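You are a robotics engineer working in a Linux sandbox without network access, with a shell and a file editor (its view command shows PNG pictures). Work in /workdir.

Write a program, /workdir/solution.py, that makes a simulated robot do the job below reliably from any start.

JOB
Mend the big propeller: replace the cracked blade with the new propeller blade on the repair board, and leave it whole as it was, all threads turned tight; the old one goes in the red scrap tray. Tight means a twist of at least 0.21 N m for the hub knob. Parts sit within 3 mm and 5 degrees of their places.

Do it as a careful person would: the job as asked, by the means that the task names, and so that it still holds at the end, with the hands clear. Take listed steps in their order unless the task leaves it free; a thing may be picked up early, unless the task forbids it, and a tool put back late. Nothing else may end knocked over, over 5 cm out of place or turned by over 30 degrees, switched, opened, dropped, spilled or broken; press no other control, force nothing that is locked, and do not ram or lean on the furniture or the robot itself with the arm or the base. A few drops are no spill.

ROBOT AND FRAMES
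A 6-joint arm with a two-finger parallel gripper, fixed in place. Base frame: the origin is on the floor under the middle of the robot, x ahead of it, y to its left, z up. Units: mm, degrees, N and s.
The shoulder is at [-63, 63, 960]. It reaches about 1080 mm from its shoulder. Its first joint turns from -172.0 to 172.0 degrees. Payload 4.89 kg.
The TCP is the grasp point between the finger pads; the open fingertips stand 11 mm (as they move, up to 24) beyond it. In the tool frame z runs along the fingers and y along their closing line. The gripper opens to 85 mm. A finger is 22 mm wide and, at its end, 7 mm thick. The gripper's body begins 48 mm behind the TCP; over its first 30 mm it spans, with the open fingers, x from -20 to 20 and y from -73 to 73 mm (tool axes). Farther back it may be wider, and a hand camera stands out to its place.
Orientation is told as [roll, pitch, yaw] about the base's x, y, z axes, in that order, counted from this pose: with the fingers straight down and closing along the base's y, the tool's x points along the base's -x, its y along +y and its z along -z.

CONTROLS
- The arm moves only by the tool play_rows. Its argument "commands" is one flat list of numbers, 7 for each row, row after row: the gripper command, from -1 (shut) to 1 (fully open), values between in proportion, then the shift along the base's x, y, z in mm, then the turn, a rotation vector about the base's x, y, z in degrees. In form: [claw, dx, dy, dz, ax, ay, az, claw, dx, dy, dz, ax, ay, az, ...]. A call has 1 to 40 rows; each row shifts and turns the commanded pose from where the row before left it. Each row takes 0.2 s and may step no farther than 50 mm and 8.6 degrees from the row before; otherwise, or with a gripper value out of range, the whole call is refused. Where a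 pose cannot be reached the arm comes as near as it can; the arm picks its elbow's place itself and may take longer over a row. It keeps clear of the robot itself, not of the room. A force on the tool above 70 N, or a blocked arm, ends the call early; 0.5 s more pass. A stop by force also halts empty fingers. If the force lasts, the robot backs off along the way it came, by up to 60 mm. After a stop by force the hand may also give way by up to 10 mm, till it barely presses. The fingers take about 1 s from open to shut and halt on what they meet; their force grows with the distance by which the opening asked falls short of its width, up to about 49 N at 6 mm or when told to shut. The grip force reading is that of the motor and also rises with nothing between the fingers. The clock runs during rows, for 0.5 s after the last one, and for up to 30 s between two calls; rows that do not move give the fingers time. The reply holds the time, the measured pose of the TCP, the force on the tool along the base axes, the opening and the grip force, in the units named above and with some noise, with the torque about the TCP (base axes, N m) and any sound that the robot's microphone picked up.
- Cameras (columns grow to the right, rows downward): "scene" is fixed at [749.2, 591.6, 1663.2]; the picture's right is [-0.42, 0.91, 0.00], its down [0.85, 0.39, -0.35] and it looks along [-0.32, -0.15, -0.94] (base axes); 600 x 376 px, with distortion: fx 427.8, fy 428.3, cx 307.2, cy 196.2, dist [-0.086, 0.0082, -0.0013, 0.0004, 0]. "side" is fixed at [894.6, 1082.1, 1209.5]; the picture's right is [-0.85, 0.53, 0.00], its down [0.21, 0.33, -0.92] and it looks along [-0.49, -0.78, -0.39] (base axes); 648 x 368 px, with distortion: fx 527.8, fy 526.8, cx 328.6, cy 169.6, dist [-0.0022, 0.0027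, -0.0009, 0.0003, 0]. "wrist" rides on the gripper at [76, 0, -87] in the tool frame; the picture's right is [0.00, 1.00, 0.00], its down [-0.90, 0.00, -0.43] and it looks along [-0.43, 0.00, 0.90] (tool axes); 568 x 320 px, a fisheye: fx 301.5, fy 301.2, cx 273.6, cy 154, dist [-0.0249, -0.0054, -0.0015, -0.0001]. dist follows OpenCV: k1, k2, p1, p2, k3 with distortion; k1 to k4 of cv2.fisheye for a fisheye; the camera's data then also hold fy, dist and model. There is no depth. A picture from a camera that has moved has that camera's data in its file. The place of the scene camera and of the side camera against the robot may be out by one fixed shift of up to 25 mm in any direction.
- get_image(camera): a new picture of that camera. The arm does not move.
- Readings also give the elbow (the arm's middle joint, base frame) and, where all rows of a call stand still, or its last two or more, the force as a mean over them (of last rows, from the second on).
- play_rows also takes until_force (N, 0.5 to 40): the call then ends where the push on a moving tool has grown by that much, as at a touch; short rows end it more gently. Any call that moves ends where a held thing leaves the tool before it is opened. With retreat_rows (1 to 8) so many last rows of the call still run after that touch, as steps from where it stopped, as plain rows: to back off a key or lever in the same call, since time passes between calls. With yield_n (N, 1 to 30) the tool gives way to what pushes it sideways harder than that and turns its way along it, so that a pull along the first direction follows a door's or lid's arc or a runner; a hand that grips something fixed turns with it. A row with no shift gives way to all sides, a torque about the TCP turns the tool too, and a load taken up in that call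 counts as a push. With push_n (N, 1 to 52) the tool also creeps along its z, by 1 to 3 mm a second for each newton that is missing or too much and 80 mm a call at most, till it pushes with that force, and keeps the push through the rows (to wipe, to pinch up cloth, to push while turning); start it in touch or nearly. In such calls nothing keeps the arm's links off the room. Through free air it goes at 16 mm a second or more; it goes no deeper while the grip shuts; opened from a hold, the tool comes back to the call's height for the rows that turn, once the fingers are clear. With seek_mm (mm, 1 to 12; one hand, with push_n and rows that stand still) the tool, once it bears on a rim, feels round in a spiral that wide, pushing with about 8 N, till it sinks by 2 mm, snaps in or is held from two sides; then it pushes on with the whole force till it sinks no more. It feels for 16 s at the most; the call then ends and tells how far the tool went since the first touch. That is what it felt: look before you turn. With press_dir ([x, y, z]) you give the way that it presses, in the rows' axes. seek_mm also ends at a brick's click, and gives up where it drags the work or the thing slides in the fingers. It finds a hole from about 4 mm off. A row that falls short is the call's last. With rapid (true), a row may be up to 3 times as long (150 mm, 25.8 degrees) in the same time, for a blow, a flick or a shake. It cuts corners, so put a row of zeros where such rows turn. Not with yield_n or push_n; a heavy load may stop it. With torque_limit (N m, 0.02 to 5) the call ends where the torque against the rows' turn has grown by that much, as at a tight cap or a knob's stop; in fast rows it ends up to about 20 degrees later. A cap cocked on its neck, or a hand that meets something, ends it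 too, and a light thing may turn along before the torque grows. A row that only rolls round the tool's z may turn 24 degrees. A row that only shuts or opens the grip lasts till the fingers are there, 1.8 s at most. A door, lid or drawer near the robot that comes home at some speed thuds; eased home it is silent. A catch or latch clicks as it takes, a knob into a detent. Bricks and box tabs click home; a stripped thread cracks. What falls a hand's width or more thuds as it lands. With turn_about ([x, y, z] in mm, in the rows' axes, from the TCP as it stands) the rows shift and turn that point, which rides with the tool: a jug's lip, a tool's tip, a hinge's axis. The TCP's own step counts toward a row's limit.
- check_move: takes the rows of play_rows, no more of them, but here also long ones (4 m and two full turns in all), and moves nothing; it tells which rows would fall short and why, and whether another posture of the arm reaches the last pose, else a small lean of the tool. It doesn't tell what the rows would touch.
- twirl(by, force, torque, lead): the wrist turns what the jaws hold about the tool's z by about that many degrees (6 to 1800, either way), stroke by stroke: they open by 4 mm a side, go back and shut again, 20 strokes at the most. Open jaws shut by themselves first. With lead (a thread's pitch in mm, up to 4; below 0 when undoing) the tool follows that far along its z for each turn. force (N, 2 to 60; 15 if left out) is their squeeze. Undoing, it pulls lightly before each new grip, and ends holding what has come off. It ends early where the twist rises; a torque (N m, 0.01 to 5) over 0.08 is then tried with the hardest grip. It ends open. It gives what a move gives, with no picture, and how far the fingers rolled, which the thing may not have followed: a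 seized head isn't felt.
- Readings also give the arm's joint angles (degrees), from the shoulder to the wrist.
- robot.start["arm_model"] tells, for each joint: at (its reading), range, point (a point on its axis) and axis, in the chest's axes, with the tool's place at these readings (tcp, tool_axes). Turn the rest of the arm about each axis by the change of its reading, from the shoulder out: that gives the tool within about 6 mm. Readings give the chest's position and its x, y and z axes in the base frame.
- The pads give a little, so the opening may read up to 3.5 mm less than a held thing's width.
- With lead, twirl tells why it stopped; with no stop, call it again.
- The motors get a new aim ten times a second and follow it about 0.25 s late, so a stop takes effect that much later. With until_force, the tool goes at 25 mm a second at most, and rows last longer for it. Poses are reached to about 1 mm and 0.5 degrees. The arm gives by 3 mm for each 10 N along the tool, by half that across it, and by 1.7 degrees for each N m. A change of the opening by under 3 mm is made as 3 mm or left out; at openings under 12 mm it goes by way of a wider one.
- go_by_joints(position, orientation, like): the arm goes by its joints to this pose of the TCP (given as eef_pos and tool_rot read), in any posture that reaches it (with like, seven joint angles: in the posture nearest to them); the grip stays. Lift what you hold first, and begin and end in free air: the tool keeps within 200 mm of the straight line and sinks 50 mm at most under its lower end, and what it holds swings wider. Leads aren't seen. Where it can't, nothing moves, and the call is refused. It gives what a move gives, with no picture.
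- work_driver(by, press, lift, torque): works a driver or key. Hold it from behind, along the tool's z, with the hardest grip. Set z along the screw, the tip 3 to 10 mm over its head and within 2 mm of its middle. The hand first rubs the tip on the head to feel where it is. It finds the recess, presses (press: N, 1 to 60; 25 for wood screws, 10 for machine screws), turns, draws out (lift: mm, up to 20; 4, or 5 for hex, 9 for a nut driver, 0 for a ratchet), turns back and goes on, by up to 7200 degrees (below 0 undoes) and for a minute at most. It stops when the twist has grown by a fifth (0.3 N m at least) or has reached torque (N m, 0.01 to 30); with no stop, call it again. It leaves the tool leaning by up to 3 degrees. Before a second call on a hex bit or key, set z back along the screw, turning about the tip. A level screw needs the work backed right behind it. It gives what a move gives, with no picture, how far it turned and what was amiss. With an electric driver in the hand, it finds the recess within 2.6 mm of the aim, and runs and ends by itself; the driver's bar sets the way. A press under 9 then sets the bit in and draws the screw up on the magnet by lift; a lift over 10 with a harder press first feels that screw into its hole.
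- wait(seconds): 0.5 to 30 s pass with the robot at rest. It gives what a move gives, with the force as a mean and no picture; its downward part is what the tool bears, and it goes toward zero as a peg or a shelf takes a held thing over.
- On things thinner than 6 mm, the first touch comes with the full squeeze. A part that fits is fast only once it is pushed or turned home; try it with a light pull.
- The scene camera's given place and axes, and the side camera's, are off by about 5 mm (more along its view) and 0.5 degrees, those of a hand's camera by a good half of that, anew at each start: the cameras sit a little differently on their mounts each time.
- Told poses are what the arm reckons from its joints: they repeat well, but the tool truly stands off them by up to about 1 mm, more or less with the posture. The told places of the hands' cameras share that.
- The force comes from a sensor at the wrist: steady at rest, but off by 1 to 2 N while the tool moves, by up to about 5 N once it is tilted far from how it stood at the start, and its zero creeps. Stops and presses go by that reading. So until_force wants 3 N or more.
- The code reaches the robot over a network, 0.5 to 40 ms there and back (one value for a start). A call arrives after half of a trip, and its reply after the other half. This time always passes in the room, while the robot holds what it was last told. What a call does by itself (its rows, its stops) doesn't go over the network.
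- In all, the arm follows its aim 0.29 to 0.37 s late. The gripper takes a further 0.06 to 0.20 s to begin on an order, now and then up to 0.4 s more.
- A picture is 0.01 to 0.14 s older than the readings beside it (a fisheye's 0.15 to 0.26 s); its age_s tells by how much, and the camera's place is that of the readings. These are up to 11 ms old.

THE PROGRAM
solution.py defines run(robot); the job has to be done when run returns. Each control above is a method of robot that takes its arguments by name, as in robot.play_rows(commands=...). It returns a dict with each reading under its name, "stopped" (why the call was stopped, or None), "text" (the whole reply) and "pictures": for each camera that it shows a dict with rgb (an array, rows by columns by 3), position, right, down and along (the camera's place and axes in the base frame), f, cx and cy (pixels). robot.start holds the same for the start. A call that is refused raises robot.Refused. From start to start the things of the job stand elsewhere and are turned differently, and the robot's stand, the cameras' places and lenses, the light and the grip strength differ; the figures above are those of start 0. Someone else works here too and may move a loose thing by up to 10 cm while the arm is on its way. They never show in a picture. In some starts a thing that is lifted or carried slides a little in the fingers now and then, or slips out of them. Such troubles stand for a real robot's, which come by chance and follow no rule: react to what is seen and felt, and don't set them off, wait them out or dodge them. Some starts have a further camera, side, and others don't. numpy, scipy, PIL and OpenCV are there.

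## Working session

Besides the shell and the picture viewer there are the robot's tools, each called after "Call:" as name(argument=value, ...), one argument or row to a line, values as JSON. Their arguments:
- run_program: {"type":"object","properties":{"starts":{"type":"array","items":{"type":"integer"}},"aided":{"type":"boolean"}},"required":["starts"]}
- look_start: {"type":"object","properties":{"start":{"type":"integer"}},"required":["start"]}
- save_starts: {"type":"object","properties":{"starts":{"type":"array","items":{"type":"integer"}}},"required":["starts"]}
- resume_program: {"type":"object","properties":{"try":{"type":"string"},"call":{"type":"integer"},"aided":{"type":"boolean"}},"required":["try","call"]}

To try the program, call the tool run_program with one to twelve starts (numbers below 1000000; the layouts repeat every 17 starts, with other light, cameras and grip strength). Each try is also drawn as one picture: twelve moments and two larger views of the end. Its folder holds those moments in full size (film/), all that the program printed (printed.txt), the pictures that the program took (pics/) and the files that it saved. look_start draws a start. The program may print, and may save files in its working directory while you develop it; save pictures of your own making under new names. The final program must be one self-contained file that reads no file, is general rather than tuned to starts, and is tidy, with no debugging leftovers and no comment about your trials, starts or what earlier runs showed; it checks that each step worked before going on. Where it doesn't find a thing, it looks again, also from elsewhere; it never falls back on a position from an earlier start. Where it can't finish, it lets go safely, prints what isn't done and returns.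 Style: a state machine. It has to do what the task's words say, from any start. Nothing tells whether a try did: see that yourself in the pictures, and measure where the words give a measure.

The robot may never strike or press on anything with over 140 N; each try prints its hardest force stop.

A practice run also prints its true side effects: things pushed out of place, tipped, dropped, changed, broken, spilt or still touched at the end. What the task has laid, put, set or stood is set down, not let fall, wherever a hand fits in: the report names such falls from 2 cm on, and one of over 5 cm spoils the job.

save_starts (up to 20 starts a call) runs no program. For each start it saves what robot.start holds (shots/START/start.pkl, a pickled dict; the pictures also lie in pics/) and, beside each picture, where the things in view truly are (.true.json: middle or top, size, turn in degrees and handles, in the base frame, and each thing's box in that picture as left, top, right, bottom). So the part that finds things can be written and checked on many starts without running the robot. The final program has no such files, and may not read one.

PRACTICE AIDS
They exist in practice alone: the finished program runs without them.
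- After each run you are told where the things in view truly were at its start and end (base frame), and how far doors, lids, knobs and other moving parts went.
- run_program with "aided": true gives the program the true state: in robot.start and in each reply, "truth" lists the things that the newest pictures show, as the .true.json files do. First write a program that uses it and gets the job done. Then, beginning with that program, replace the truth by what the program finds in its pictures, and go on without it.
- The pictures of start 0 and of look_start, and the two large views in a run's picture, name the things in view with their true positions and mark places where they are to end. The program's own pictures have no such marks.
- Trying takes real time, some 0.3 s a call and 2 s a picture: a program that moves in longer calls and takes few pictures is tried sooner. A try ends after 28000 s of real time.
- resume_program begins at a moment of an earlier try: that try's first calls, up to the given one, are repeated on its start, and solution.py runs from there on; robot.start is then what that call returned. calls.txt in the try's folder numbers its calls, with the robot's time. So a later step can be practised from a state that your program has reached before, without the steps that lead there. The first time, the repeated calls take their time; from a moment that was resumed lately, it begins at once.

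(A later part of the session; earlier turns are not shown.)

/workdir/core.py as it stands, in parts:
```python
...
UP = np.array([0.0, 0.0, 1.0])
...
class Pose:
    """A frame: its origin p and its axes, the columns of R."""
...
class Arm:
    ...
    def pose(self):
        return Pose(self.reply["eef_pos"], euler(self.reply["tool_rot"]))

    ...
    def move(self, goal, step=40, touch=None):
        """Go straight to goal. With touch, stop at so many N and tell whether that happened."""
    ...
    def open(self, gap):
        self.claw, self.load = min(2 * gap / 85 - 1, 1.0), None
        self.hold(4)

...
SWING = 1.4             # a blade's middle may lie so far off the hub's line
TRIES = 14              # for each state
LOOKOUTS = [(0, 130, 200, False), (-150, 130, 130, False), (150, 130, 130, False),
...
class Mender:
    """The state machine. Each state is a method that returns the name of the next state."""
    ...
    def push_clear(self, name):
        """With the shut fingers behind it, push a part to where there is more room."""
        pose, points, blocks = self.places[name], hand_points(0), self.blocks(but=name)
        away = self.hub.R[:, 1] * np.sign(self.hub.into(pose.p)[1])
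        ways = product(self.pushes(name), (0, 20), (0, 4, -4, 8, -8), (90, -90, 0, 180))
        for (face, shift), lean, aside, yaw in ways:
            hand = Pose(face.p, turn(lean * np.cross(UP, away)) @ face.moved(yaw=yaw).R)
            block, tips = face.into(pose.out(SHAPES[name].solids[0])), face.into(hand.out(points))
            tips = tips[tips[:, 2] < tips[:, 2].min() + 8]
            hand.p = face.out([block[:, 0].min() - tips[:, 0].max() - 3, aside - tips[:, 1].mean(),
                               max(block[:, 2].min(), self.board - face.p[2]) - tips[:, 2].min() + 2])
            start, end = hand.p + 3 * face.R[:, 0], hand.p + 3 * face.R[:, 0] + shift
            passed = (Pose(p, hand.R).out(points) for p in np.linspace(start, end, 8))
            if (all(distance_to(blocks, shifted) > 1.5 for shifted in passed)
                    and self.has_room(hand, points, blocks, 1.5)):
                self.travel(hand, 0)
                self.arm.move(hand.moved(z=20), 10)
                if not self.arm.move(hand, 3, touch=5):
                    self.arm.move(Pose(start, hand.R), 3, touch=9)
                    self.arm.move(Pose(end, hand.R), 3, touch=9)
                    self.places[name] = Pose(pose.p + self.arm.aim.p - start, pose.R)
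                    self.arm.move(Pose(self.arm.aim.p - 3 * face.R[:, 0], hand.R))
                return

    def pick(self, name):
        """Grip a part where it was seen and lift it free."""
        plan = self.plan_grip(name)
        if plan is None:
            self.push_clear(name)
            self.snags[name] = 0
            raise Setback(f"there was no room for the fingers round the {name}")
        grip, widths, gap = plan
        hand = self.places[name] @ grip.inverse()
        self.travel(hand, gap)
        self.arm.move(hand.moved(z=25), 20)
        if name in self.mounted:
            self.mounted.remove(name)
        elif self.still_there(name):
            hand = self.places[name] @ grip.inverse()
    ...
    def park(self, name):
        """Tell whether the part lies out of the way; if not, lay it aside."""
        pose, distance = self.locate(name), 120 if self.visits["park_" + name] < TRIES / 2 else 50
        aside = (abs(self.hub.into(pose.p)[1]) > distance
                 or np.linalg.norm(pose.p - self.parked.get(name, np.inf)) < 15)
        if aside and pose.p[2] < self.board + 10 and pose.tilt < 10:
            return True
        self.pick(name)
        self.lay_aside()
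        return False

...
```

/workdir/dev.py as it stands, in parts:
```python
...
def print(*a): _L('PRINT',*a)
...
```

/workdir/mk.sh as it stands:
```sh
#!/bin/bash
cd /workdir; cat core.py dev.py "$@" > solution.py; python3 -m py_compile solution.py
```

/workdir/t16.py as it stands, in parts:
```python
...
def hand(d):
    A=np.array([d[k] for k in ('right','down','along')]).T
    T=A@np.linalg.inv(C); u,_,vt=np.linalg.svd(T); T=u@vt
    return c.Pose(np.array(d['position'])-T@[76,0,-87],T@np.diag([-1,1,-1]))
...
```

Call:
run_program(
  starts=[1725,1726,1727,1728,1729,1730,1731,1732,1733,1734],
  aided=true,
)

```text
start 1725: the program ran to its end; ended at 991 s after 652 calls; force stops 0; side effects: none; picture: runs/047_start1725/film.png
truly, at the start (base frame, mm): propeller blade middle [670.0, 567.0, 812.0], turned 135.0 degrees; propeller blade middle [532.0, 536.0, 778.0], turned -45.0 degrees; hub yoke middle [739.0, 499.0, 820.0], turned -45.0 degrees; hub knob middle [739.0, 499.0, 832.0], turned -45.0 degrees; cracked blade middle [808.0, 430.0, 812.0], turned -45.0 degrees; scrap top [781.0, 286.0, 766.0], turned -45.0 degrees; red scrap tray middle [781.0, 286.0, 775.0], turned -45.0 degrees; repair board middle [697.0, 456.0, 767.0], turned -45.0 degrees
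truly, at the end (base frame, mm): propeller blade middle [670.0, 567.0, 812.0], turned 135.0 degrees; propeller blade middle [807.0, 429.0, 812.0], turned -45.0 degrees; hub yoke middle [739.0, 498.0, 820.0], turned -45.0 degrees; hub knob middle [739.0, 498.0, 838.0], turned 99.0 degrees; cracked blade middle [783.0, 285.0, 768.0], turned -45.0 degrees; scrap top [781.0, 286.0, 766.0], turned -45.0 degrees; propeller stand middle [739.0, 498.0, 797.0], turned -45.0 degrees; repair board middle [697.0, 456.0, 767.0], turned -45.0 degrees; lock nut middle [822.0, 672.0, 877.0], turned -45.0 degrees; aisle side small motor middle [822.0, 672.0, 857.0], turned to 0.0 degrees (shut 0.0, open 360.0); aisle side propeller middle [806.0, 679.0, 870.0], turned -45.0 degrees; red scrap tray middle [781.0, 286.0, 775.0], turned -45.0 degrees; outer propeller middle [1019.0, 604.0, 870.0], turned -45.0 degrees; outer small motor middle [1019.0, 620.0, 857.0], turned to -0.0 degrees (shut 0.0, open 360.0); phone middle [782.0, 816.0, 828.0], turned -48.0 degrees; cream flight battery middle [901.0, 773.0, 881.0], turned -45.0 degrees
truly, parts that move: aisle side small motor turns from 0 (shut) to 360 (open) degrees: 0 at the start, 0 to 0 on the way, 0 at the end; outer small motor turns from 0 (shut) to 360 (open) degrees: -0 at the start, -0 to -0 on the way, -0 at the end; battery strap turns from 0 (shut) to 150 (open) degrees: -0 at the start, -0 to -0 on the way, -0 at the end; phone stand turns from 0 (shut) to 44 (open) degrees: 44 at the start, 44 to 44 on the way, 44 at the end; receiver channel button slides from 0 (shut) to 1 (open) mm: -0 at the start, -0 to -0 on the way, -0 at the end; phone power button slides from 0 (shut) to 1 (open) mm: -0 at the start, -0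 to -0 on the way, -0 at the end; aisle side heavy motor turns from 0 (shut) to 360 (open) degrees: 0 at the start, 0 to 0 on the way, 0 at the end; receiver record button slides from 0 (shut) to 1 (open) mm: -0 at the start, -0 to -0 on the way, -0 at the end

start 1726: the program ran to its end; ended at 892 s after 561 calls; force stops 0; side effects: none; picture: runs/047_start1726/film.png
truly, at the start (base frame, mm): propeller blade middle [635.0, 603.0, 812.0], turned 135.0 degrees; propeller blade middle [497.0, 571.0, 778.0], turned -45.0 degrees; hub yoke middle [704.0, 534.0, 820.0], turned -45.0 degrees; hub knob middle [704.0, 534.0, 832.0], turned -45.0 degrees; cracked blade middle [773.0, 465.0, 812.0], turned -45.0 degrees; scrap top [746.0, 322.0, 766.0], turned -45.0 degrees; propeller nut middle [291.0, 923.0, 907.0], turned -45.0 degrees; aisle side heavy motor middle [291.0, 923.0, 860.0], turned to 0.0 degrees (shut 0.0, open 360.0)
truly, at the end (base frame, mm): propeller blade middle [635.0, 603.0, 812.0], turned 135.0 degrees; propeller blade middle [772.0, 465.0, 812.0], turned -45.0 degrees; hub yoke middle [703.0, 534.0, 820.0], turned -45.0 degrees; hub knob middle [703.0, 534.0, 838.0], turned -45.0 degrees; cracked blade middle [746.0, 318.0, 768.0], turned -47.0 degrees; scrap top [746.0, 322.0, 766.0], turned -45.0 degrees; propeller stand middle [703.0, 534.0, 797.0], turned -45.0 degrees; repair board middle [661.0, 491.0, 767.0], turned -45.0 degrees; aisle side small motor middle [787.0, 708.0, 857.0], turned to 0.0 degrees (shut 0.0, open 360.0); aisle side propeller middle [771.0, 715.0, 870.0], turned -45.0 degrees; red scrap tray middle [746.0, 322.0, 775.0], turned -45.0 degrees; lock nut middle [984.0, 655.0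, 877.0], turned -45.0 degrees; outer propeller middle [983.0, 639.0, 870.0], turned -45.0 degrees; outer small motor middle [984.0, 655.0, 857.0], turned to -0.0 degrees (shut 0.0, open 360.0); phone middle [747.0, 851.0, 828.0], turned -48.0 degrees; cream flight battery middle [866.0, 809.0, 881.0], turned -45.0 degrees
truly, parts that move: aisle side heavy motor turns from 0 (shut) to 360 (open) degrees: 0 at the start, 0 to 0 on the way, 0 at the end; aisle side small motor turns from 0 (shut) to 360 (open) degrees: 0 at the start, 0 to 0 on the way, 0 at the end; outer small motor turns from 0 (shut) to 360 (open) degrees: -0 at the start, -0 to -0 on the way, -0 at the end; battery strap turns from 0 (shut) to 150 (open) degrees: -0 at the start, -0 to -0 on the way, -0 at the end; phone stand turns from 0 (shut) to 44 (open) degrees: 44 at the start, 44 to 44 on the way, 44 at the end; receiver power button slides from 0 (shut) to 1 (open) mm: -0 at the start, -0 to -0 on the way, -0 at the end; receiver search button slides from 0 (shut) to 1 (open) mm: -0 at the start, -0 to -0 on the way, -0 at the end; phone power button slides from 0 (shut) to 1 (open) mm: -0 at the start, -0 to -0 on the way, -0 at the end

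start 1727: the program ran to its end; ended at 747 s after 461 calls; force stops 0; side effects: none; picture: runs/047_start1727/film.png
truly, at the start (base frame, mm): propeller blade middle [705.0, 603.0, 812.0], turned 135.0 degrees; propeller blade middle [567.0, 571.0, 778.0], turned -45.0 degrees; hub yoke middle [774.0, 534.0, 820.0], turned -45.0 degrees; hub knob middle [774.0, 534.0, 832.0], turned -45.0 degrees; cracked blade middle [843.0, 465.0, 812.0], turned -45.0 degrees; scrap top [817.0, 322.0, 766.0], turned -45.0 degrees
truly, at the end (base frame, mm): propeller blade middle [705.0, 603.0, 812.0], turned 135.0 degrees; propeller blade middle [842.0, 465.0, 812.0], turned -45.0 degrees; hub yoke middle [774.0, 535.0, 820.0], turned -45.0 degrees; hub knob middle [774.0, 534.0, 838.0], turned -45.0 degrees; cracked blade middle [817.0, 322.0, 772.0], turned -45.0 degrees; scrap top [817.0, 322.0, 766.0], turned -45.0 degrees; propeller stand middle [774.0, 534.0, 797.0], turned -45.0 degrees; repair board middle [732.0, 492.0, 767.0], turned -45.0 degrees; lock nut middle [857.0, 708.0, 877.0], turned -45.0 degrees; aisle side small motor middle [857.0, 708.0, 857.0], turned to 0.0 degrees (shut 0.0, open 360.0); aisle side propeller middle [841.0, 715.0, 870.0], turned -45.0 degrees; red scrap tray middle [817.0, 322.0, 775.0], turned -45.0 degrees; outer propeller middle [1054.0, 640.0, 870.0], turned -45.0 degrees; phone middle [817.0, 852.0, 828.0], turned -48.0 degrees; cream flight battery middle [936.0, 809.0, 881.0], turned -45.0 degrees; long-legged drone middle [988.0, 802.0, 828.0], turned -45.0 degrees
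truly, parts that move: aisle side small motor turns from 0 (shut) to 360 (open) degrees: 0 at the start, 0 to 0 on the way, 0 at the end; outer small motor turns from 0 (shut) to 360 (open) degrees: -0 at the start, -0 to -0 on the way, -0 at the end; battery strap turns from 0 (shut) to 150 (open) degrees: -0 at the start, -0 to -0 on the way, -0 at the end; phone stand turns from 0 (shut) to 44 (open) degrees: 44 at the start, 44 to 44 on the way, 44 at the end; receiver channel button slides from 0 (shut) to 1 (open) mm: -0 at the start, -0 to -0 on the way, -0 at the end; phone power button slides from 0 (shut) to 1 (open) mm: -0 at the start, -0 to -0 on the way, -0 at the end; aisle side heavy motor turns from 0 (shut) to 360 (open) degrees: 0 at the start, 0 to 0 on the way, 0 at the end; receiver record button slides from 0 (shut) to 1 (open) mm: -0 at the start, -0 to -0 on the way, -0 at the end

start 1728: the program ran to its end; ended at 958 s after 606 calls; force stops 1, the hardest at 70 N; side effects: none; picture: runs/047_start1728/film.png
truly, at the start (base frame, mm): propeller blade middle [635.0, 532.0, 812.0], turned 135.0 degrees; propeller blade middle [497.0, 500.0, 778.0], turned -45.0 degrees; hub yoke middle [704.0, 463.0, 820.0], turned -45.0 degrees; hub knob middle [704.0, 463.0, 832.0], turned -45.0 degrees; cracked blade middle [773.0, 394.0, 812.0], turned -45.0 degrees; scrap top [746.0, 251.0, 766.0], turned -45.0 degrees; propeller nut middle [291.0, 853.0, 907.0], turned -45.0 degrees; aisle side heavy motor middle [291.0, 853.0, 860.0], turned to 0.0 degrees (shut 0.0, open 360.0)
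truly, at the end (base frame, mm): propeller blade middle [635.0, 533.0, 812.0], turned 134.0 degrees; propeller blade middle [772.0, 394.0, 812.0], turned -45.0 degrees; hub yoke middle [704.0, 463.0, 820.0], turned -45.0 degrees; hub knob middle [703.0, 463.0, 838.0], turned 134.0 degrees; cracked blade middle [746.0, 250.0, 768.0], turned -44.0 degrees; scrap top [745.0, 249.0, 766.0], turned -44.0 degrees; propeller stand middle [703.0, 463.0, 797.0], turned -45.0 degrees; repair board middle [661.0, 421.0, 767.0], turned -45.0 degrees; aisle side small motor middle [787.0, 637.0, 857.0], turned to 0.0 degrees (shut 0.0, open 360.0); aisle side propeller middle [771.0, 644.0, 870.0], turned -45.0 degrees; red scrap tray middle [745.0, 249.0, 775.0], turned -44.0 degrees; outer propeller middle [983.0, 569.0, 870.0], turned -45.0 degrees; outer small motor middle [984.0, 584.0, 857.0], turned to -0.0 degrees (shut 0.0, open 360.0); phone middle [747.0, 781.0, 828.0], turned -48.0 degrees; cream flight battery middle [866.0, 738.0, 881.0], turned -45.0 degrees; battery strap middle [914.0, 725.0, 901.0], turned to -0.0 degrees (shut 0.0, open 150.0)
truly, parts that move: aisle side heavy motor turns from 0 (shut) to 360 (open) degrees: 0 at the start, 0 to 0 on the way, 0 at the end; aisle side small motor turns from 0 (shut) to 360 (open) degrees: 0 at the start, 0 to 0 on the way, 0 at the end; outer small motor turns from 0 (shut) to 360 (open) degrees: -0 at the start, -0 to -0 on the way, -0 at the end; battery strap turns from 0 (shut) to 150 (open) degrees: -0 at the start, -0 to -0 on the way, -0 at the end; phone stand turns from 0 (shut) to 44 (open) degrees: 44 at the start, 44 to 44 on the way, 44 at the end; receiver power button slides from 0 (shut) to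 1 (open) mm: -0 at the start, -0 to -0 on the way, -0 at the end; receiver search button slides from 0 (shut) to 1 (open) mm: -0 at the start, -0 to -0 on the way, -0 at the end; receiver band button slides from 0 (shut) to 1 (open) mm: -0 at the start, -0 to -0 on the way, -0 at the end

start 1729: the program ran to its end; ended at 971 s after 653 calls; force stops 0; side effects: none; picture: runs/047_start1729/film.png
truly, at the start (base frame, mm): propeller blade middle [635.0, 674.0, 812.0], turned 135.0 degrees; propeller blade middle [497.0, 642.0, 778.0], turned -45.0 degrees; hub yoke middle [704.0, 605.0, 820.0], turned -45.0 degrees; hub knob middle [704.0, 605.0, 832.0], turned -45.0 degrees; cracked blade middle [773.0, 536.0, 812.0], turned -45.0 degrees; scrap top [746.0, 392.0, 766.0], turned -45.0 degrees
truly, at the end (base frame, mm): propeller blade middle [635.0, 674.0, 812.0], turned 134.0 degrees; propeller blade middle [772.0, 536.0, 812.0], turned -45.0 degrees; hub yoke middle [703.0, 604.0, 820.0], turned -45.0 degrees; hub knob middle [703.0, 605.0, 838.0], turned -110.0 degrees; cracked blade middle [748.0, 392.0, 768.0], turned -43.0 degrees; scrap top [746.0, 392.0, 766.0], turned -45.0 degrees; propeller stand middle [703.0, 605.0, 797.0], turned -45.0 degrees; repair board middle [661.0, 562.0, 767.0], turned -45.0 degrees; lock nut middle [787.0, 778.0, 877.0], turned -45.0 degrees; aisle side small motor middle [787.0, 778.0, 857.0], turned to 0.0 degrees (shut 0.0, open 360.0); aisle side propeller middle [771.0, 785.0, 870.0], turned -45.0 degrees; red scrap tray middle [746.0, 392.0, 775.0], turned -45.0 degrees; outer propeller middle [983.0, 710.0, 870.0], turned -45.0 degrees; outer small motor middle [984.0,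 726.0, 857.0], turned to -0.0 degrees (shut 0.0, open 360.0); phone middle [747.0, 922.0, 828.0], turned -48.0 degrees; cream flight battery middle [866.0, 879.0, 881.0], turned -45.0 degrees
truly, parts that move: aisle side small motor turns from 0 (shut) to 360 (open) degrees: 0 at the start, 0 to 0 on the way, 0 at the end; outer small motor turns from 0 (shut) to 360 (open) degrees: -0 at the start, -0 to -0 on the way, -0 at the end; battery strap turns from 0 (shut) to 150 (open) degrees: -0 at the start, -0 to -0 on the way, -0 at the end; receiver power button slides from 0 (shut) to 1 (open) mm: -0 at the start, -0 to -0 on the way, -0 at the end; receiver search button slides from 0 (shut) to 1 (open) mm: -0 at the start, -0 to -0 on the way, -0 at the end; receiver band button slides from 0 (shut) to 1 (open) mm: -0 at the start, -0 to -0 on the way, -0 at the end; phone power button slides from 0 (shut) to 1 (open) mm: -0 at the start, -0 to -0 on the way, -0 at the end; aisle side heavy motor turns from 0 (shut) to 360 (open) degrees: 0 at the start, 0 to 0 on the way, 0 at the end

start 1730: the program ran to its end; ended at 785 s after 461 calls; force stops 0; side effects: none; picture: runs/047_start1730/film.png
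truly, at the start (base frame, mm): propeller blade middle [599.0, 567.0, 812.0], turned 135.0 degrees; propeller blade middle [461.0, 536.0, 778.0], turned -45.0 degrees; hub yoke middle [668.0, 499.0, 820.0], turned -45.0 degrees; hub knob middle [668.0, 499.0, 832.0], turned -45.0 degrees; cracked blade middle [737.0, 430.0, 812.0], turned -45.0 degrees; scrap top [711.0, 286.0, 766.0], turned -45.0 degrees
truly, at the end (base frame, mm): propeller blade middle [599.0, 568.0, 812.0], turned 135.0 degrees; propeller blade middle [736.0, 429.0, 812.0], turned -46.0 degrees; hub yoke middle [668.0, 499.0, 820.0], turned -45.0 degrees; hub knob middle [668.0, 498.0, 838.0], turned 135.0 degrees; cracked blade middle [712.0, 286.0, 772.0], turned -45.0 degrees; scrap top [711.0, 286.0, 766.0], turned -45.0 degrees; propeller stand middle [668.0, 498.0, 797.0], turned -45.0 degrees; repair board middle [626.0, 456.0, 767.0], turned -45.0 degrees; lock nut middle [751.0, 672.0, 877.0], turned -45.0 degrees; aisle side small motor middle [751.0, 672.0, 857.0], turned to 0.0 degrees (shut 0.0, open 360.0); aisle side propeller middle [736.0, 679.0, 870.0], turned -45.0 degrees; red scrap tray middle [711.0, 286.0, 775.0], turned -45.0 degrees; outer propeller middle [948.0, 604.0, 870.0], turned -45.0 degrees; outer small motor middle [948.0, 620.0, 857.0], turned to -0.0 degrees (shut 0.0, open 360.0); phone middle [711.0, 816.0, 828.0], turned -48.0 degrees; cream flight battery middle [830.0, 773.0, 881.0], turned -45.0 degrees
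truly, parts that move: aisle side small motor turns from 0 (shut) to 360 (open) degrees: 0 at the start, 0 to 0 on the way, 0 at the end; outer small motor turns from 0 (shut) to 360 (open) degrees: -0 at the start, -0 to -0 on the way, -0 at the end; battery strap turns from 0 (shut) to 150 (open) degrees: -0 at the start, -0 to -0 on the way, -0 at the end; receiver power button slides from 0 (shut) to 1 (open) mm: -0 at the start, -0 to -0 on the way, -0 at the end; receiver search button slides from 0 (shut) to 1 (open) mm: -0 at the start, -0 to -0 on the way, -0 at the end; receiver band button slides from 0 (shut) to 1 (open) mm: -0 at the start, -0 to -0 on the way, -0 at the end; phone power button slides from 0 (shut) to 1 (open) mm: -0 at the start, -0 to -0 on the way, -0 at the end; aisle side heavy motor turns from 0 (shut) to 360 (open) degrees: 0 at the start, 0 to 0 on the way, 0 at the end

start 1731: the program ran to its end; ended at 885 s after 567 calls; force stops 0; side effects: none; picture: runs/047_start1731/film.png
truly, at the start (base frame, mm): propeller blade middle [635.0, 674.0, 812.0], turned 135.0 degrees; propeller blade middle [497.0, 642.0, 778.0], turned -45.0 degrees; hub yoke middle [704.0, 605.0, 820.0], turned -45.0 degrees; hub knob middle [704.0, 605.0, 832.0], turned -45.0 degrees; cracked blade middle [773.0, 536.0, 812.0], turned -45.0 degrees; scrap top [746.0, 392.0, 766.0], turned -45.0 degrees; red scrap tray middle [746.0, 392.0, 775.0], turned -45.0 degrees
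truly, at the end (base frame, mm): propeller blade middle [635.0, 674.0, 812.0], turned 134.0 degrees; propeller blade middle [772.0, 536.0, 812.0], turned -45.0 degrees; hub yoke middle [703.0, 605.0, 820.0], turned -45.0 degrees; hub knob middle [703.0, 605.0, 838.0], turned -160.0 degrees; cracked blade middle [748.0, 392.0, 768.0], turned -44.0 degrees; scrap top [746.0, 393.0, 766.0], turned -45.0 degrees; propeller stand middle [703.0, 605.0, 797.0], turned -45.0 degrees; repair board middle [661.0, 562.0, 767.0], turned -45.0 degrees; aisle side small motor middle [787.0, 778.0, 857.0], turned to 0.0 degrees (shut 0.0, open 360.0); aisle side propeller middle [771.0, 785.0, 870.0], turned -45.0 degrees; red scrap tray middle [746.0, 393.0, 775.0], turned -45.0 degrees; outer propeller middle [983.0, 710.0, 870.0], turned -45.0 degrees; outer small motor middle [984.0, 726.0, 857.0], turned to -0.0 degrees (shut 0.0, open 360.0); phone middle [747.0, 922.0, 828.0], turned -48.0 degrees; cream flight battery middle [866.0, 879.0, 881.0], turned -45.0 degrees; battery strap middle [914.0, 866.0, 901.0], turned to -0.0 degrees (shut 0.0, open 150.0)
truly, parts that move: aisle side small motor turns from 0 (shut) to 360 (open) degrees: 0 at the start, 0 to 0 on the way, 0 at the end; outer small motor turns from 0 (shut) to 360 (open) degrees: -0 at the start, -0 to -0 on the way, -0 at the end; battery strap turns from 0 (shut) to 150 (open) degrees: -0 at the start, -0 to -0 on the way, -0 at the end; phone stand turns from 0 (shut) to 44 (open) degrees: 44 at the start, 44 to 44 on the way, 44 at the end; phone power button slides from 0 (shut) to 1 (open) mm: -0 at the start, -0 to -0 on the way, -0 at the end; aisle side heavy motor turns from 0 (shut) to 360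 (open) degrees: 0 at the start, 0 to 0 on the way, 0 at the end; receiver record button slides from 0 (shut) to 1 (open) mm: -0 at the start, -0 to -0 on the way, -0 at the end; inner whip aerial turns from 0 (shut) to 75 (open) degrees: -0 at the start, -0 to -0 on the way, -0 at the end

start 1732: the program ran to its end; ended at 852 s after 531 calls; force stops 0; side effects: none; picture: runs/047_start1732/film.png
truly, at the start (base frame, mm): propeller blade middle [599.0, 567.0, 812.0], turned 135.0 degrees; propeller blade middle [461.0, 536.0, 778.0], turned -45.0 degrees; hub yoke middle [668.0, 499.0, 820.0], turned -45.0 degrees; hub knob middle [668.0, 499.0, 832.0], turned -45.0 degrees; cracked blade middle [737.0, 430.0, 812.0], turned -45.0 degrees; scrap top [711.0, 286.0, 766.0], turned -45.0 degrees
truly, at the end (base frame, mm): propeller blade middle [600.0, 568.0, 812.0], turned 135.0 degrees; propeller blade middle [737.0, 430.0, 812.0], turned -45.0 degrees; hub yoke middle [669.0, 499.0, 820.0], turned -45.0 degrees; hub knob middle [668.0, 499.0, 838.0], turned 133.0 degrees; cracked blade middle [711.0, 284.0, 772.0], turned -45.0 degrees; scrap top [711.0, 286.0, 766.0], turned -45.0 degrees; propeller stand middle [668.0, 499.0, 797.0], turned -45.0 degrees; repair board middle [626.0, 456.0, 767.0], turned -45.0 degrees; lock nut middle [751.0, 672.0, 877.0], turned -45.0 degrees; aisle side small motor middle [751.0, 672.0, 857.0], turned to 0.0 degrees (shut 0.0, open 360.0); aisle side propeller middle [736.0, 679.0, 870.0], turned -45.0 degrees; red scrap tray middle [711.0, 286.0, 775.0], turned -45.0 degrees; lock nut middle [948.0, 620.0, 877.0], turned -45.0 degrees; outer propeller middle [948.0, 604.0, 870.0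], turned -45.0 degrees; outer small motor middle [948.0, 620.0, 857.0], turned to -0.0 degrees (shut 0.0, open 360.0); phone middle [711.0, 816.0, 828.0], turned -48.0 degrees
truly, parts that move: aisle side small motor turns from 0 (shut) to 360 (open) degrees: 0 at the start, 0 to 0 on the way, 0 at the end; outer small motor turns from 0 (shut) to 360 (open) degrees: -0 at the start, -0 to -0 on the way, -0 at the end; battery strap turns from 0 (shut) to 150 (open) degrees: -0 at the start, -0 to -0 on the way, -0 at the end; phone stand turns from 0 (shut) to 44 (open) degrees: 44 at the start, 44 to 44 on the way, 44 at the end; receiver power button slides from 0 (shut) to 1 (open) mm: -0 at the start, -0 to -0 on the way, -0 at the end; phone power button slides from 0 (shut) to 1 (open) mm: -0 at the start, -0 to -0 on the way, -0 at the end; aisle side heavy motor turns from 0 (shut) to 360 (open) degrees: 0 at the start, 0 to 0 on the way, 0 at the end; receiver record button slides from 0 (shut) to 1 (open) mm: -0 at the start, -0 to -0 on the way, -0 at the end

start 1733: the program ran to its end; ended at 793 s after 496 calls; force stops 0; side effects: none; picture: runs/047_start1733/film.png
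truly, at the start (base frame, mm): propeller blade middle [599.0, 567.0, 812.0], turned 135.0 degrees; propeller blade middle [461.0, 536.0, 778.0], turned -45.0 degrees; hub yoke middle [668.0, 499.0, 820.0], turned -45.0 degrees; hub knob middle [668.0, 499.0, 832.0], turned -45.0 degrees; cracked blade middle [737.0, 430.0, 812.0], turned -45.0 degrees; scrap top [711.0, 286.0, 766.0], turned -45.0 degrees; repair board middle [626.0, 456.0, 767.0], turned -45.0 degrees; propeller stand middle [668.0, 499.0, 797.0], turned -45.0 degrees; red scrap tray middle [711.0, 286.0, 775.0], turned -45.0 degrees
truly, at the end (base frame, mm): propeller blade middle [600.0, 568.0, 812.0], turned 134.0 degrees; propeller blade middle [737.0, 430.0, 812.0], turned -45.0 degrees; hub yoke middle [668.0, 499.0, 820.0], turned -45.0 degrees; hub knob middle [668.0, 498.0, 838.0], turned -151.0 degrees; cracked blade middle [711.0, 285.0, 772.0], turned -45.0 degrees; scrap top [710.0, 286.0, 766.0], turned -45.0 degrees; propeller stand middle [668.0, 498.0, 797.0], turned -45.0 degrees; repair board middle [626.0, 456.0, 767.0], turned -45.0 degrees; lock nut middle [751.0, 672.0, 877.0], turned -45.0 degrees; aisle side small motor middle [751.0, 672.0, 857.0], turned to 0.0 degrees (shut 0.0, open 360.0); aisle side propeller middle [736.0, 679.0, 870.0], turned -45.0 degrees; red scrap tray middle [710.0, 286.0, 775.0], turned -45.0 degrees; outer propeller middle [948.0, 604.0, 870.0], turned -45.0 degrees; outer small motor middle [948.0, 620.0, 857.0], turned to -0.0 degrees (shut 0.0, open 360.0); phone middle [711.0, 816.0, 828.0], turned -48.0 degrees; cream flight battery middle [830.0, 773.0, 881.0], turned -45.0 degrees
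truly, parts that move: aisle side small motor turns from 0 (shut) to 360 (open) degrees: 0 at the start, 0 to 0 on the way, 0 at the end; outer small motor turns from 0 (shut) to 360 (open) degrees: -0 at the start, -0 to -0 on the way, -0 at the end; battery strap turns from 0 (shut) to 150 (open) degrees: -0 at the start, -0 to -0 on the way, -0 at the end; phone power button slides from 0 (shut) to 1 (open) mm: -0 at the start, -0 to -0 on the way, -0 at the end; receiver record button slides from 0 (shut) to 1 (open) mm: -0 at the start, -0 to -0 on the way, -0 at the end; aisle side heavy motor turns from 0 (shut) to 360 (open) degrees: 0 at the start, 0 to 0 on the way, 0 at the end; inner whip aerial turns from 0 (shut) to 75 (open) degrees: -0 at the start, -0 to -0 on the way, -0 at the end

start 1734: the program ran to its end; ended at 953 s after 621 calls; force stops 0; side effects: none; picture: runs/047_start1734/film.png
truly, at the start (base frame, mm): propeller blade middle [564.0, 674.0, 812.0], turned 135.0 degrees; propeller blade middle [426.0, 642.0, 778.0], turned -45.0 degrees; hub yoke middle [633.0, 605.0, 820.0], turned -45.0 degrees; hub knob middle [633.0, 605.0, 832.0], turned -45.0 degrees; cracked blade middle [702.0, 536.0, 812.0], turned -45.0 degrees; scrap top [675.0, 392.0, 766.0], turned -45.0 degrees
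truly, at the end (base frame, mm): propeller blade middle [564.0, 674.0, 812.0], turned 135.0 degrees; propeller blade middle [701.0, 535.0, 812.0], turned -45.0 degrees; hub yoke middle [633.0, 605.0, 820.0], turned -45.0 degrees; hub knob middle [633.0, 604.0, 838.0], turned -43.0 degrees; cracked blade middle [677.0, 392.0, 768.0], turned -44.0 degrees; scrap top [675.0, 392.0, 766.0], turned -45.0 degrees; propeller stand middle [633.0, 604.0, 797.0], turned -45.0 degrees; repair board middle [590.0, 562.0, 767.0], turned -45.0 degrees; aisle side small motor middle [716.0, 778.0, 857.0], turned to 0.0 degrees (shut 0.0, open 360.0); aisle side propeller middle [700.0, 785.0, 870.0], turned -45.0 degrees; red scrap tray middle [675.0, 392.0, 775.0], turned -45.0 degrees; lock nut middle [913.0, 726.0, 877.0], turned -45.0 degrees; outer propeller middle [913.0, 710.0, 870.0], turned -45.0 degrees; outer small motor middle [913.0, 726.0, 857.0], turned to -0.0 degrees (shut 0.0, open 360.0); phone middle [676.0, 922.0, 828.0], turned -48.0 degrees; cream flight battery middle [795.0, 879.0, 881.0], turned -45.0 degrees
truly, parts that move: aisle side small motor turns from 0 (shut) to 360 (open) degrees: 0 at the start, 0 to 0 on the way, 0 at the end; outer small motor turns from 0 (shut) to 360 (open) degrees: -0 at the start, -0 to -0 on the way, -0 at the end; battery strap turns from 0 (shut) to 150 (open) degrees: -0 at the start, -0 to -0 on the way, -0 at the end; phone stand turns from 0 (shut) to 44 (open) degrees: 44 at the start, 44 to 44 on the way, 44 at the end; receiver band button slides from 0 (shut) to 1 (open) mm: -0 at the start, -0 to -0 on the way, -0 at the end; phone power button slides from 0 (shut) to 1 (open) mm: -0 at the start, -0 to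 -0 on the way, -0 at the end; receiver record button slides from 0 (shut) to 1 (open) mm: -0 at the start, -0 to -0 on the way, -0 at the end; receiver channel button slides from 0 (shut) to 1 (open) mm: -0 at the start, -0 to -0 on the way, -0 at the end
```

```bash
cd /workdir && cp core.py solution.py && for r in runs/047_*; do echo "$(basename $r): drops $(grep -c DROP $r/log.txt) | $(grep 'PRINT' $r/log.txt | grep -v dropped | sed 's/.*PRINT //; s/there was no room for the fingers round the/noroom/' | cut -c1-70 | tr '\n' ';') | $(grep '==' $r/log.txt | awk '{print $4}' | uniq -c | awk '{printf "%s%s ",substr($2,1,9),$1}')"; done; grep -n -B14 -A10 'STOP.*force\|STOP.*70' runs/047_start1728/log.txt | cut -c1-190 | head -50
```

```text
047_start1725: drops 5 | park_knob: the knob is no longer where it was;scrap_blade: the fingers did not close on the cracked blade;scrap_blade: noroom cracked blade; | survey1 unscrew_k2 park_knob4 park_yoke5 scrap_bla7 fit_blade3 fit_yoke3 fit_knob1 
047_start1726: drops 5 | scrap_blade: the part slipped out of the fingers;scrap_blade: the fingers did not close on the cracked blade;scrap_blade: the fingers did not get round the cracked blade;scrap_blade: the fingers did not get round the cracked blade;scrap_blade: noroom cracked blade;scrap_blade: the fingers did not get round the cracked blade; | survey1 unscrew_k1 park_knob1 park_yoke3 scrap_bla9 fit_blade3 fit_yoke3 fit_knob2 
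047_start1727: drops 4 | fit_yoke: the yoke is no longer where it was; | survey1 unscrew_k1 park_knob1 park_yoke4 scrap_bla3 fit_blade3 fit_yoke4 fit_knob1 
047_start1728: drops 5 | unscrew_knob: the part slipped out of the fingers;scrap_blade: the fingers did not get round the cracked blade;scrap_blade: noroom cracked blade;fit_blade: the fingers did not close on the new blade;fit_yoke: the part slipped out of the fingers;fit_yoke: the part slipped out of the fingers;fit_knob: the part slipped out of the fingers; | survey1 unscrew_k3 park_knob1 park_yoke3 scrap_bla5 fit_blade5 fit_yoke5 fit_knob2 
047_start1729: drops 6 | scrap_blade: the fingers did not get round the cracked blade;scrap_blade: noroom cracked blade;scrap_blade: the fingers did not get round the cracked blade;scrap_blade: noroom cracked blade;scrap_blade: noroom cracked blade; | survey1 unscrew_k2 park_knob2 park_yoke4 scrap_bla8 fit_blade3 fit_yoke4 fit_knob2 
047_start1730: drops 4 |  | survey1 unscrew_k2 park_knob1 park_yoke4 scrap_bla3 fit_blade3 fit_yoke2 fit_knob1 
047_start1731: drops 5 | unscrew_knob: the part slipped out of the fingers;park_knob: the part slipped out of the fingers;fit_blade: the part slipped out of the fingers;fit_yoke: noroom yoke;fit_knob: the knob is no longer where it was; | survey1 unscrew_k2 park_knob2 park_yoke3 scrap_bla3 fit_blade4 fit_yoke5 fit_knob3 
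047_start1732: drops 5 | fit_yoke: the yoke is no longer where it was; | survey1 unscrew_k2 park_knob4 park_yoke3 scrap_bla3 fit_blade2 fit_yoke5 fit_knob2 
047_start1733: drops 6 |  | survey1 unscrew_k2 park_knob2 park_yoke4 scrap_bla3 fit_blade3 fit_yoke3 fit_knob2 
047_start1734: drops 5 | scrap_blade: noroom cracked blade;scrap_blade: noroom cracked blade;scrap_blade: noroom cracked blade;scrap_blade: noroom cracked blade;scrap_blade: noroom cracked blade; | survey1 unscrew_k2 park_knob3 park_yoke2 scrap_bla8 fit_blade3 fit_yoke3 fit_knob2 
90- 576.1 #297   inspect cracked blade True 0.66 0.64 [695.7 299.1 773.3|164.3 4.1 -44.0] err [ 1.8 -1.1  0.1] yaw -44 tilt 167
91- 576.1 #297 == fit_blade
92- 585.6 #305   inspect new blade True 0.81 0.81 [446.5 551.1 776.7|-0.0 0.0 -46.2] err [ 0.7 -0.2 -1.3] yaw -46 tilt 0
93- 589.8 #309   hub True [0.67] [703.8 462.9 820.2|0.0 0.0 -45.1]
94- 589.8 #310   plan new blade ([0.0 0.0 -21.5|0.0 0.0 0.0], (np.float64(18.0), np.float64(18.0)), 34)
95- 596.5 #315   there new blade True [0.73] [446.3 551.7 776.7|-0.0 -0.0 -46.2] err [ 0.5  0.4 -1.3] yaw -46 tilt 0
96- 604.5 #321   grip new blade [0.74] [1.0 0.3 -21.7|-0.0 0.9 -0.0] err [ 0.8  0.2 -2.5] yaw -46 tilt 0
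97- 610.1 #324 DROP new blade at [-25. -80.  -9.]
98- 610.1 #324 PRINT fit_blade: dropped
99- 613.1 #326 == fit_blade
100- 622.0 #334   inspect new blade True 0.8 0.53 [599.0 467.0 772.1|-36.2 1.7 -44.6] err [ 1.6 -0.9 -1. ] yaw -45 tilt 33
101- 625.0 #338   hub True [0.66] [703.9 462.9 820.2|0.0 0.0 -45.1]
102- 625.0 #339   plan new blade ([8.0 0.0 -21.4|-36.2 0.0 0.0], (np.float64(18.0), np.float64(19.250309595453444)), 35)
103- 630.8 #344   there new blade True [0.81] [598.0 468.1 772.1|-36.2 1.6 -44.7] err [ 0.5  0.2 -1. ] yaw -45 tilt 33
104: 633.7 #347 STOP stopped in row 2: the force on the tool passed its limit at 70 N (the readings are from af [593.2, 473.7, 797.2]
105- 635.2 #347 PRINT fit_blade: the fingers did not close on the new blade
106- 638.8 #349 == fit_blade
107- 647.7 #357   inspect new blade True 0.73 0.38 [603.7 471.7 767.8|1.3 -5.9 -30.9] err [ 0.6 -0.2 -0.7] yaw -31 tilt 5
108- 651.0 #361   hub True [0.71] [703.9 463.1 820.2|0.0 0.0 -45.1]
109- 651.0 #362   plan new blade ([7.8 0.0 -26.1|-0.0 14.0 -0.0], (np.float64(18.0), np.float64(18.0)), 34)
110- 658.6 #367   there new blade True [0.57] [603.7 471.3 767.8|1.3 -5.9 -30.6] err [ 0.8 -0.4 -0.7] yaw -31 tilt 5
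111- 667.4 #373   grip new blade [0.79] [8.1 -0.0 -26.0|-0.0 15.0 0.0] err [ 1.4 -0.1 -1.6] yaw -31 tilt 5
112- 667.4 #374   free [-242.1 -70.0 -51.5|-0.0 0.0 -0.0] hand [-256.7 -70.0 -28.5|0.0 -15.0 -0.0]
113- 674.1 #378   grip new blade [0.71] [8.1 0.1 -26.1|-0.0 15.9 -0.0] err [ 1.5 -0.6 -3.5] yaw -45 tilt 1
114- 677.0 #379     touch at [472.9 595.8 789.7|-0.2 -15.6 -45.0] goal z 775.6 [1.3, -0.6, 1.7]
```

```bash
cd /workdir && cat > lh.py <<'E'
import sys,re,numpy as np
from scipy.spatial.transform import Rotation as R
run,hx,hy,state=sys.argv[1],float(sys.argv[2]),float(sys.argv[3]),sys.argv[4]
H=R.from_euler('z',-45,degrees=True).as_matrix(); on=False
for l in open(f'runs/{run}/log.txt'):
    if '==' in l: on=state in l; continue
    if not on or 'inspect tray' in l or 'hub True' in l or 'spot' in l or 'marks' in l or 'there tray' in l: continue
    def f(m):
        v=[float(x) for x in re.split('[ |]',m.group(1))]
        if v[2]<500: return m.group(0)
        p=H.T@(np.array(v[:3])-[hx,hy,762]); return '<%.0f %.0f %.1f|%.0f %.0f %.0f>'%(*p,v[3],v[4],v[5]+45)
    l=re.sub(r'\[([-\d. ]+\|[-\d. ]+)\]',f,l); l=re.sub(r'np.float64\((\d+)\.\d+\)',r'\1',l).replace('there was no room for the fingers round the','noroom').replace('cracked blade','cb')
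    print(l[7:150].rstrip())
E
python3 lh.py 047_start1734 633 605 scrap_blade; echo; python3 lh.py 047_start1726 704 534 scrap_blade
```

```text
#241   plan cb ([-0.0 0.0 -21.5|0.0 0.0 0.0], (18, 18), 34)
#249   grip cb [0.6] [0.5 -0.2 -21.6|0.0 0.5 -0.0] err [ 1.3 -0.8 -0.3] yaw -45 tilt 0
#252 DROP cb at [ 25. -47.  23.]
#252 PRINT scrap_blade: dropped
#266   inspect cb True 0.71 0.19 <27 -43 7.1|164 3 -8> err [ 0.7 -1.1  1. ] yaw -53 tilt 167
#266   plan cb None
#266   ways [(-98, [-4.0, -25.0]), (-98, [-4.0, -30.0]), (-98, [-5.0, -35.0])]
#274   pushed cb [23.3 -61.7 -34.0|-0.0 0.2 81.5]
#274 PRINT scrap_blade: noroom cb
#288   inspect cb True 0.75 0.16 <65 -54 5.1|171 1 5> err [ 0.4 -0.4  0.2] yaw -39 tilt 172
#288   plan cb None
#288   ways [(-85, [-20.0, -35.0]), (-85, [-17.0, -30.0]), (5, [120.0, 11.0])]
#295     touch at <60 -53 26.4|-0 0 95> goal z 788.0 [0.0, 0.1, 0.1]
#296   pushed cb [54.9 -53.4 -33.7|-0.3 0.0 95.2]
#296 PRINT scrap_blade: noroom cb
#310   inspect cb True 0.79 0.78 <97 -50 5.3|172 0 9> err [ 1.9 -1.5 -0.2] yaw -36 tilt 174
#310   plan cb None
#310   ways [(9, [74.0, 12.0]), (9, [79.0, 13.0]), (9, [69.0, 11.0])]
#315     touch at <71 -58 28.1|-0 0 99> goal z 788.0 [0.0, 0.2, 1.3]
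#315   pushed cb [69.1 -57.4 -30.8|-0.1 0.0 99.4]
#315 PRINT scrap_blade: noroom cb
#329   inspect cb True 0.81 0.81 <104 -49 7.3|172 1 10> err [ 1.1 -1.5  1.9] yaw -35 tilt 173
#329   plan cb None
#329   ways [(10, [64.0, 11.0]), (10, [69.0, 12.0]), (10, [74.0, 12.0])]
#334     touch at <79 -57 28.1|-0 0 100> goal z 789.4 [0.1, 0.4, 0.2]
#334   pushed cb [76.9 -56.2 -30.8|-0.2 0.0 99.7]
#334 PRINT scrap_blade: noroom cb
#348   inspect cb True 0.77 0.77 <112 -47 8.0|164 4 10> err [ 1.2 -1.4  0.3] yaw -35 tilt 168
#348   plan cb None
#348   ways [(10, [54.0, 9.0]), (10, [59.0, 10.0]), (10, [64.0, 11.0])]
#356   pushed cb [141.4 -45.0 -30.7|-0.4 -0.3 99.4]
#356 PRINT scrap_blade: noroom cb
#370   inspect cb True 0.85 0.76 <176 -36 7.8|165 4 9> err [ 1.  -1.5  1.2] yaw -36 tilt 166
#371     short row 3 (row 3: joint 3 at its end (1 is at the shoulder); short by 6.0 mm and 2.0 d
#372     short row 3 (row 3: joint 3 at its end (1 is at the shoulder); short by 6.0 mm and 2.0 d
#373     short row 3 (row 3: joint 3 at its end (1 is at the shoulder); short by 5.0 mm and 1.0 d
#374     short row 3 (row 3: joint 3 at its end (1 is at the shoulder); short by 5.0 mm and 1.0 d
#375     short row 25, 26 (row 25: joint 3 at its end (1 is at the shoulder); short by 2.0 mm and
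#376     short row 25, 26 (row 25: joint 3 at its end (1 is at the shoulder); short by 2.0 mm and
#377     short row 3 (row 3: joint 3 at its end (1 is at the shoulder); short by 6.0 mm and 2.0 d
#378     short row 3 (row 3: joint 3 at its end (1 is at the shoulder); short by 6.0 mm and 2.0 d
#379     short row 5, 6 (row 5: joint 3 at its end (1 is at the shoulder); short by 6.0 mm and 3.
#380     short row 5, 6 (row 5: joint 3 at its end (1 is at the shoulder); short by 6.0 mm and 3.
#381   plan cb ([0.0 0.0 -24.2|-180.0 14.0 0.0], (18, 18), 34)
#386   there cb True [0.76] <177 -36 7.9|165 4 9> err [ 1.  -1.8  1.2] yaw -36 tilt 166
#392   grip cb [0.61] [-0.2 -0.3 -24.1|0.0 14.8 0.0] err [ 1.  -2.6  0.4] yaw -35 tilt 166
#399   grip cb [0.61] [-0.4 -0.3 -24.3|0.0 15.5 0.0] err [ 0.2 -2.5 -0.9] yaw -44 tilt 178
#400     touch at <106 -120 34.2|0 -15 -0> goal z 779.4 [-0.2, 0.1, -0.9]
#400   let go cb <112 -120 10.7|0 1 -0> hand <106 -120 34.2|0 -15 -0>
#414   inspect cb True 0.69 0.61 <112 -120 12.3|163 4 0> err [ 1.7 -1.7  0.7] yaw -44 tilt 167

#169   plan cb ([0.0 0.0 -21.5|0.0 0.0 0.0], (18, 18), 34)
#175 STOP stopped in row 5: the held thing left the tool; the commanded pose is now the measured one [721.1, 515.3, 851.7]
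#175 PRINT scrap_blade: the part slipped out of the fingers
#189   inspect cb True 0.56 0.47 <29 -7 63.3|-12 6 3> err [ 0.7 -4.8  6. ] yaw -45 tilt 0
#190   plan cb ([-0.0 0.0 -23.4|-12.0 0.0 -0.0], (18, 19), 35)
#195   there cb True [0.27] <29 -7 63.3|-12 6 3> err [ 0.7 -4.8  6. ] yaw -45 tilt 0
#198 PRINT scrap_blade: the fingers did not close on the cb
#212   inspect cb True 0.6 0.56 <25 -0 49.3|-0 -0 -0> err [ 0.5 -0.8 -0.7] yaw -45 tilt 0
#213   plan cb ([-0.0 0.0 -21.5|0.0 0.0 0.0], (18, 18), 34)
#218   there cb True [0.41] <25 -0 49.3|-0 -0 -0> err [ 0.5 -0.8 -0.7] yaw -45 tilt 0
#224   grip cb [0.93] [-0.1 -0.2 -22.0|0.0 0.3 0.0] err [-0.3 -0.9 -1.2] yaw -45 tilt 0
#226 SOUND thud
#227 DROP cb at [ 25. -70.  23.]
#227 PRINT scrap_blade: dropped
#241   inspect cb True 0.82 0.1 <29 -52 8.5|165 4 0> err [ 0.3 -1.   0.8] yaw -45 tilt 167
#242   plan cb ([-7.1 0.0 -30.1|164.7 -28.0 0.0], (18, 19), 29)
#247   there cb True [0.81] <29 -52 8.6|165 4 0> err [-0.1 -0.7  0.8] yaw -45 tilt 167
#249     touch at <52 -52 33.0|-0 32 0> goal z 792.1 [-3.5, -0.9, -0.2]
#249 PRINT scrap_blade: the fingers did not get round the cb
#263   inspect cb True 0.79 0.45 <29 -52 8.2|165 4 0> err [ 0.2 -0.8  0.6] yaw -45 tilt 167
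#264   plan cb ([-7.1 -0.0 -30.2|165.4 -28.0 0.0], (18, 19), 29)
#269   there cb True [0.87] <29 -52 8.2|165 4 0> err [-0.1 -0.7  0.7] yaw -45 tilt 167
#271     touch at <53 -52 32.8|0 32 0> goal z 791.9 [-3.6, -0.6, 0.3]
#271 PRINT scrap_blade: the fingers did not get round the cb
#285   inspect cb True 0.78 0.13 <29 -52 7.4|166 4 0> err [ 0.2 -0.8 -0.1] yaw -45 tilt 167
#285   plan cb None
#285   ways [(-90, [0.0, -20.0]), (-90, [0.0, -25.0]), (-90, [0.0, -30.0])]
#290     touch at <3 -51 27.7|-0 -0 90> goal z 787.9 [-0.6, 0.7, 1.9]
#290   pushed cb [2.7 -50.6 -30.9|-0.3 -0.1 90.4]
#290 PRINT scrap_blade: noroom cb
#304   inspect cb True 0.77 0.13 <37 -52 7.8|164 4 0> err [ 0.1 -0.9  0.2] yaw -44 tilt 167
#305   plan cb ([-0.0 0.0 -26.2|163.8 -28.0 -0.0], (18, 19), 30)
#310   there cb True [0.89] <37 -52 7.9|164 4 0> err [-0.4 -0.4  0.3] yaw -44 tilt 167
#312     touch at <52 -53 32.0|0 32 0> goal z 792.0 [-3.8, -0.6, 0.3]
#312 PRINT scrap_blade: the fingers did not get round the cb
#326   inspect cb True 0.76 0.15 <37 -52 7.8|167 5 0> err [ 0.3 -0.8 -0. ] yaw -44 tilt 167
#327   plan cb ([-7.8 0.0 -26.0|166.7 -14.0 0.0], (18, 19), 29)
#332   there cb True [0.83] <37 -52 7.9|167 5 0> err [-0.1 -0.8  0.1] yaw -44 tilt 167
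#338   grip cb [0.2] [-7.6 0.0 -27.5|-13.3 -14.0 -0.0] err [ 2.   0.6 -0.2] yaw -46 tilt 170
#343   grip cb [0.52] [-8.0 -0.3 -27.8|-13.3 -14.1 0.0] err [ 1.1  0.8 -0.5] yaw -47 tilt 176
#344     touch at <124 -127 35.2|14 13 3> goal z 779.4 [-1.5, 1.1, 0.3]
#344   let go cb <110 -121 10.7|-0 -0 -0> hand <124 -127 35.2|14 13 3>
#358   inspect cb True 0.64 0.62 <112 -120 12.8|163 4 -2> err [ 1.1 -0.9  1.5] yaw -47 tilt 167
```

```bash
cd /workdir && python3 - <<'E'
s=open('core.py').read()
def rep(a,b):
    global s
    assert s.count(a)==1,(s.count(a),a)
    s=s.replace(a,b)
rep('''                if not self.arm.move(hand, 3, touch=5):
                    self.arm.move(Pose(start, hand.R), 3, touch=9)
                    self.arm.move(Pose(end, hand.R), 3, touch=9)
                    self.places[name] = Pose(pose.p + self.arm.aim.p - start, pose.R)
''','''                height = self.arm.aim.p[2] - hand.p[2] + 1 if self.arm.move(hand, 3, touch=5) else 0
                if height < 4.5:
                    for p in (start, end):
                        self.arm.move(Pose(p + height * UP, hand.R), 3, touch=9)
                    self.places[name] = Pose(pose.p + (self.arm.aim.p - start) * [1, 1, 0], pose.R)
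''')
rep('TRIES = 14 ','TRIES = 20 ')
rep('< TRIES / 2 else 50','< TRIES / 3 else 50')
open('core.py','w').write(s)
E
awk 'length>110{print FILENAME": "FNR": "length}' core.py; cp core.py core_v10.py
cat > d2.py <<'E'

DROP_MAX=2; DROP_RATE=2.2; TRIES=20; _CAP=800; _WALL=2400; DROP_PARTS=('cracked blade','new blade')
Mender.fit_yoke=_short
E
./mk.sh drop.py d2.py
```

```text
(no output)
```

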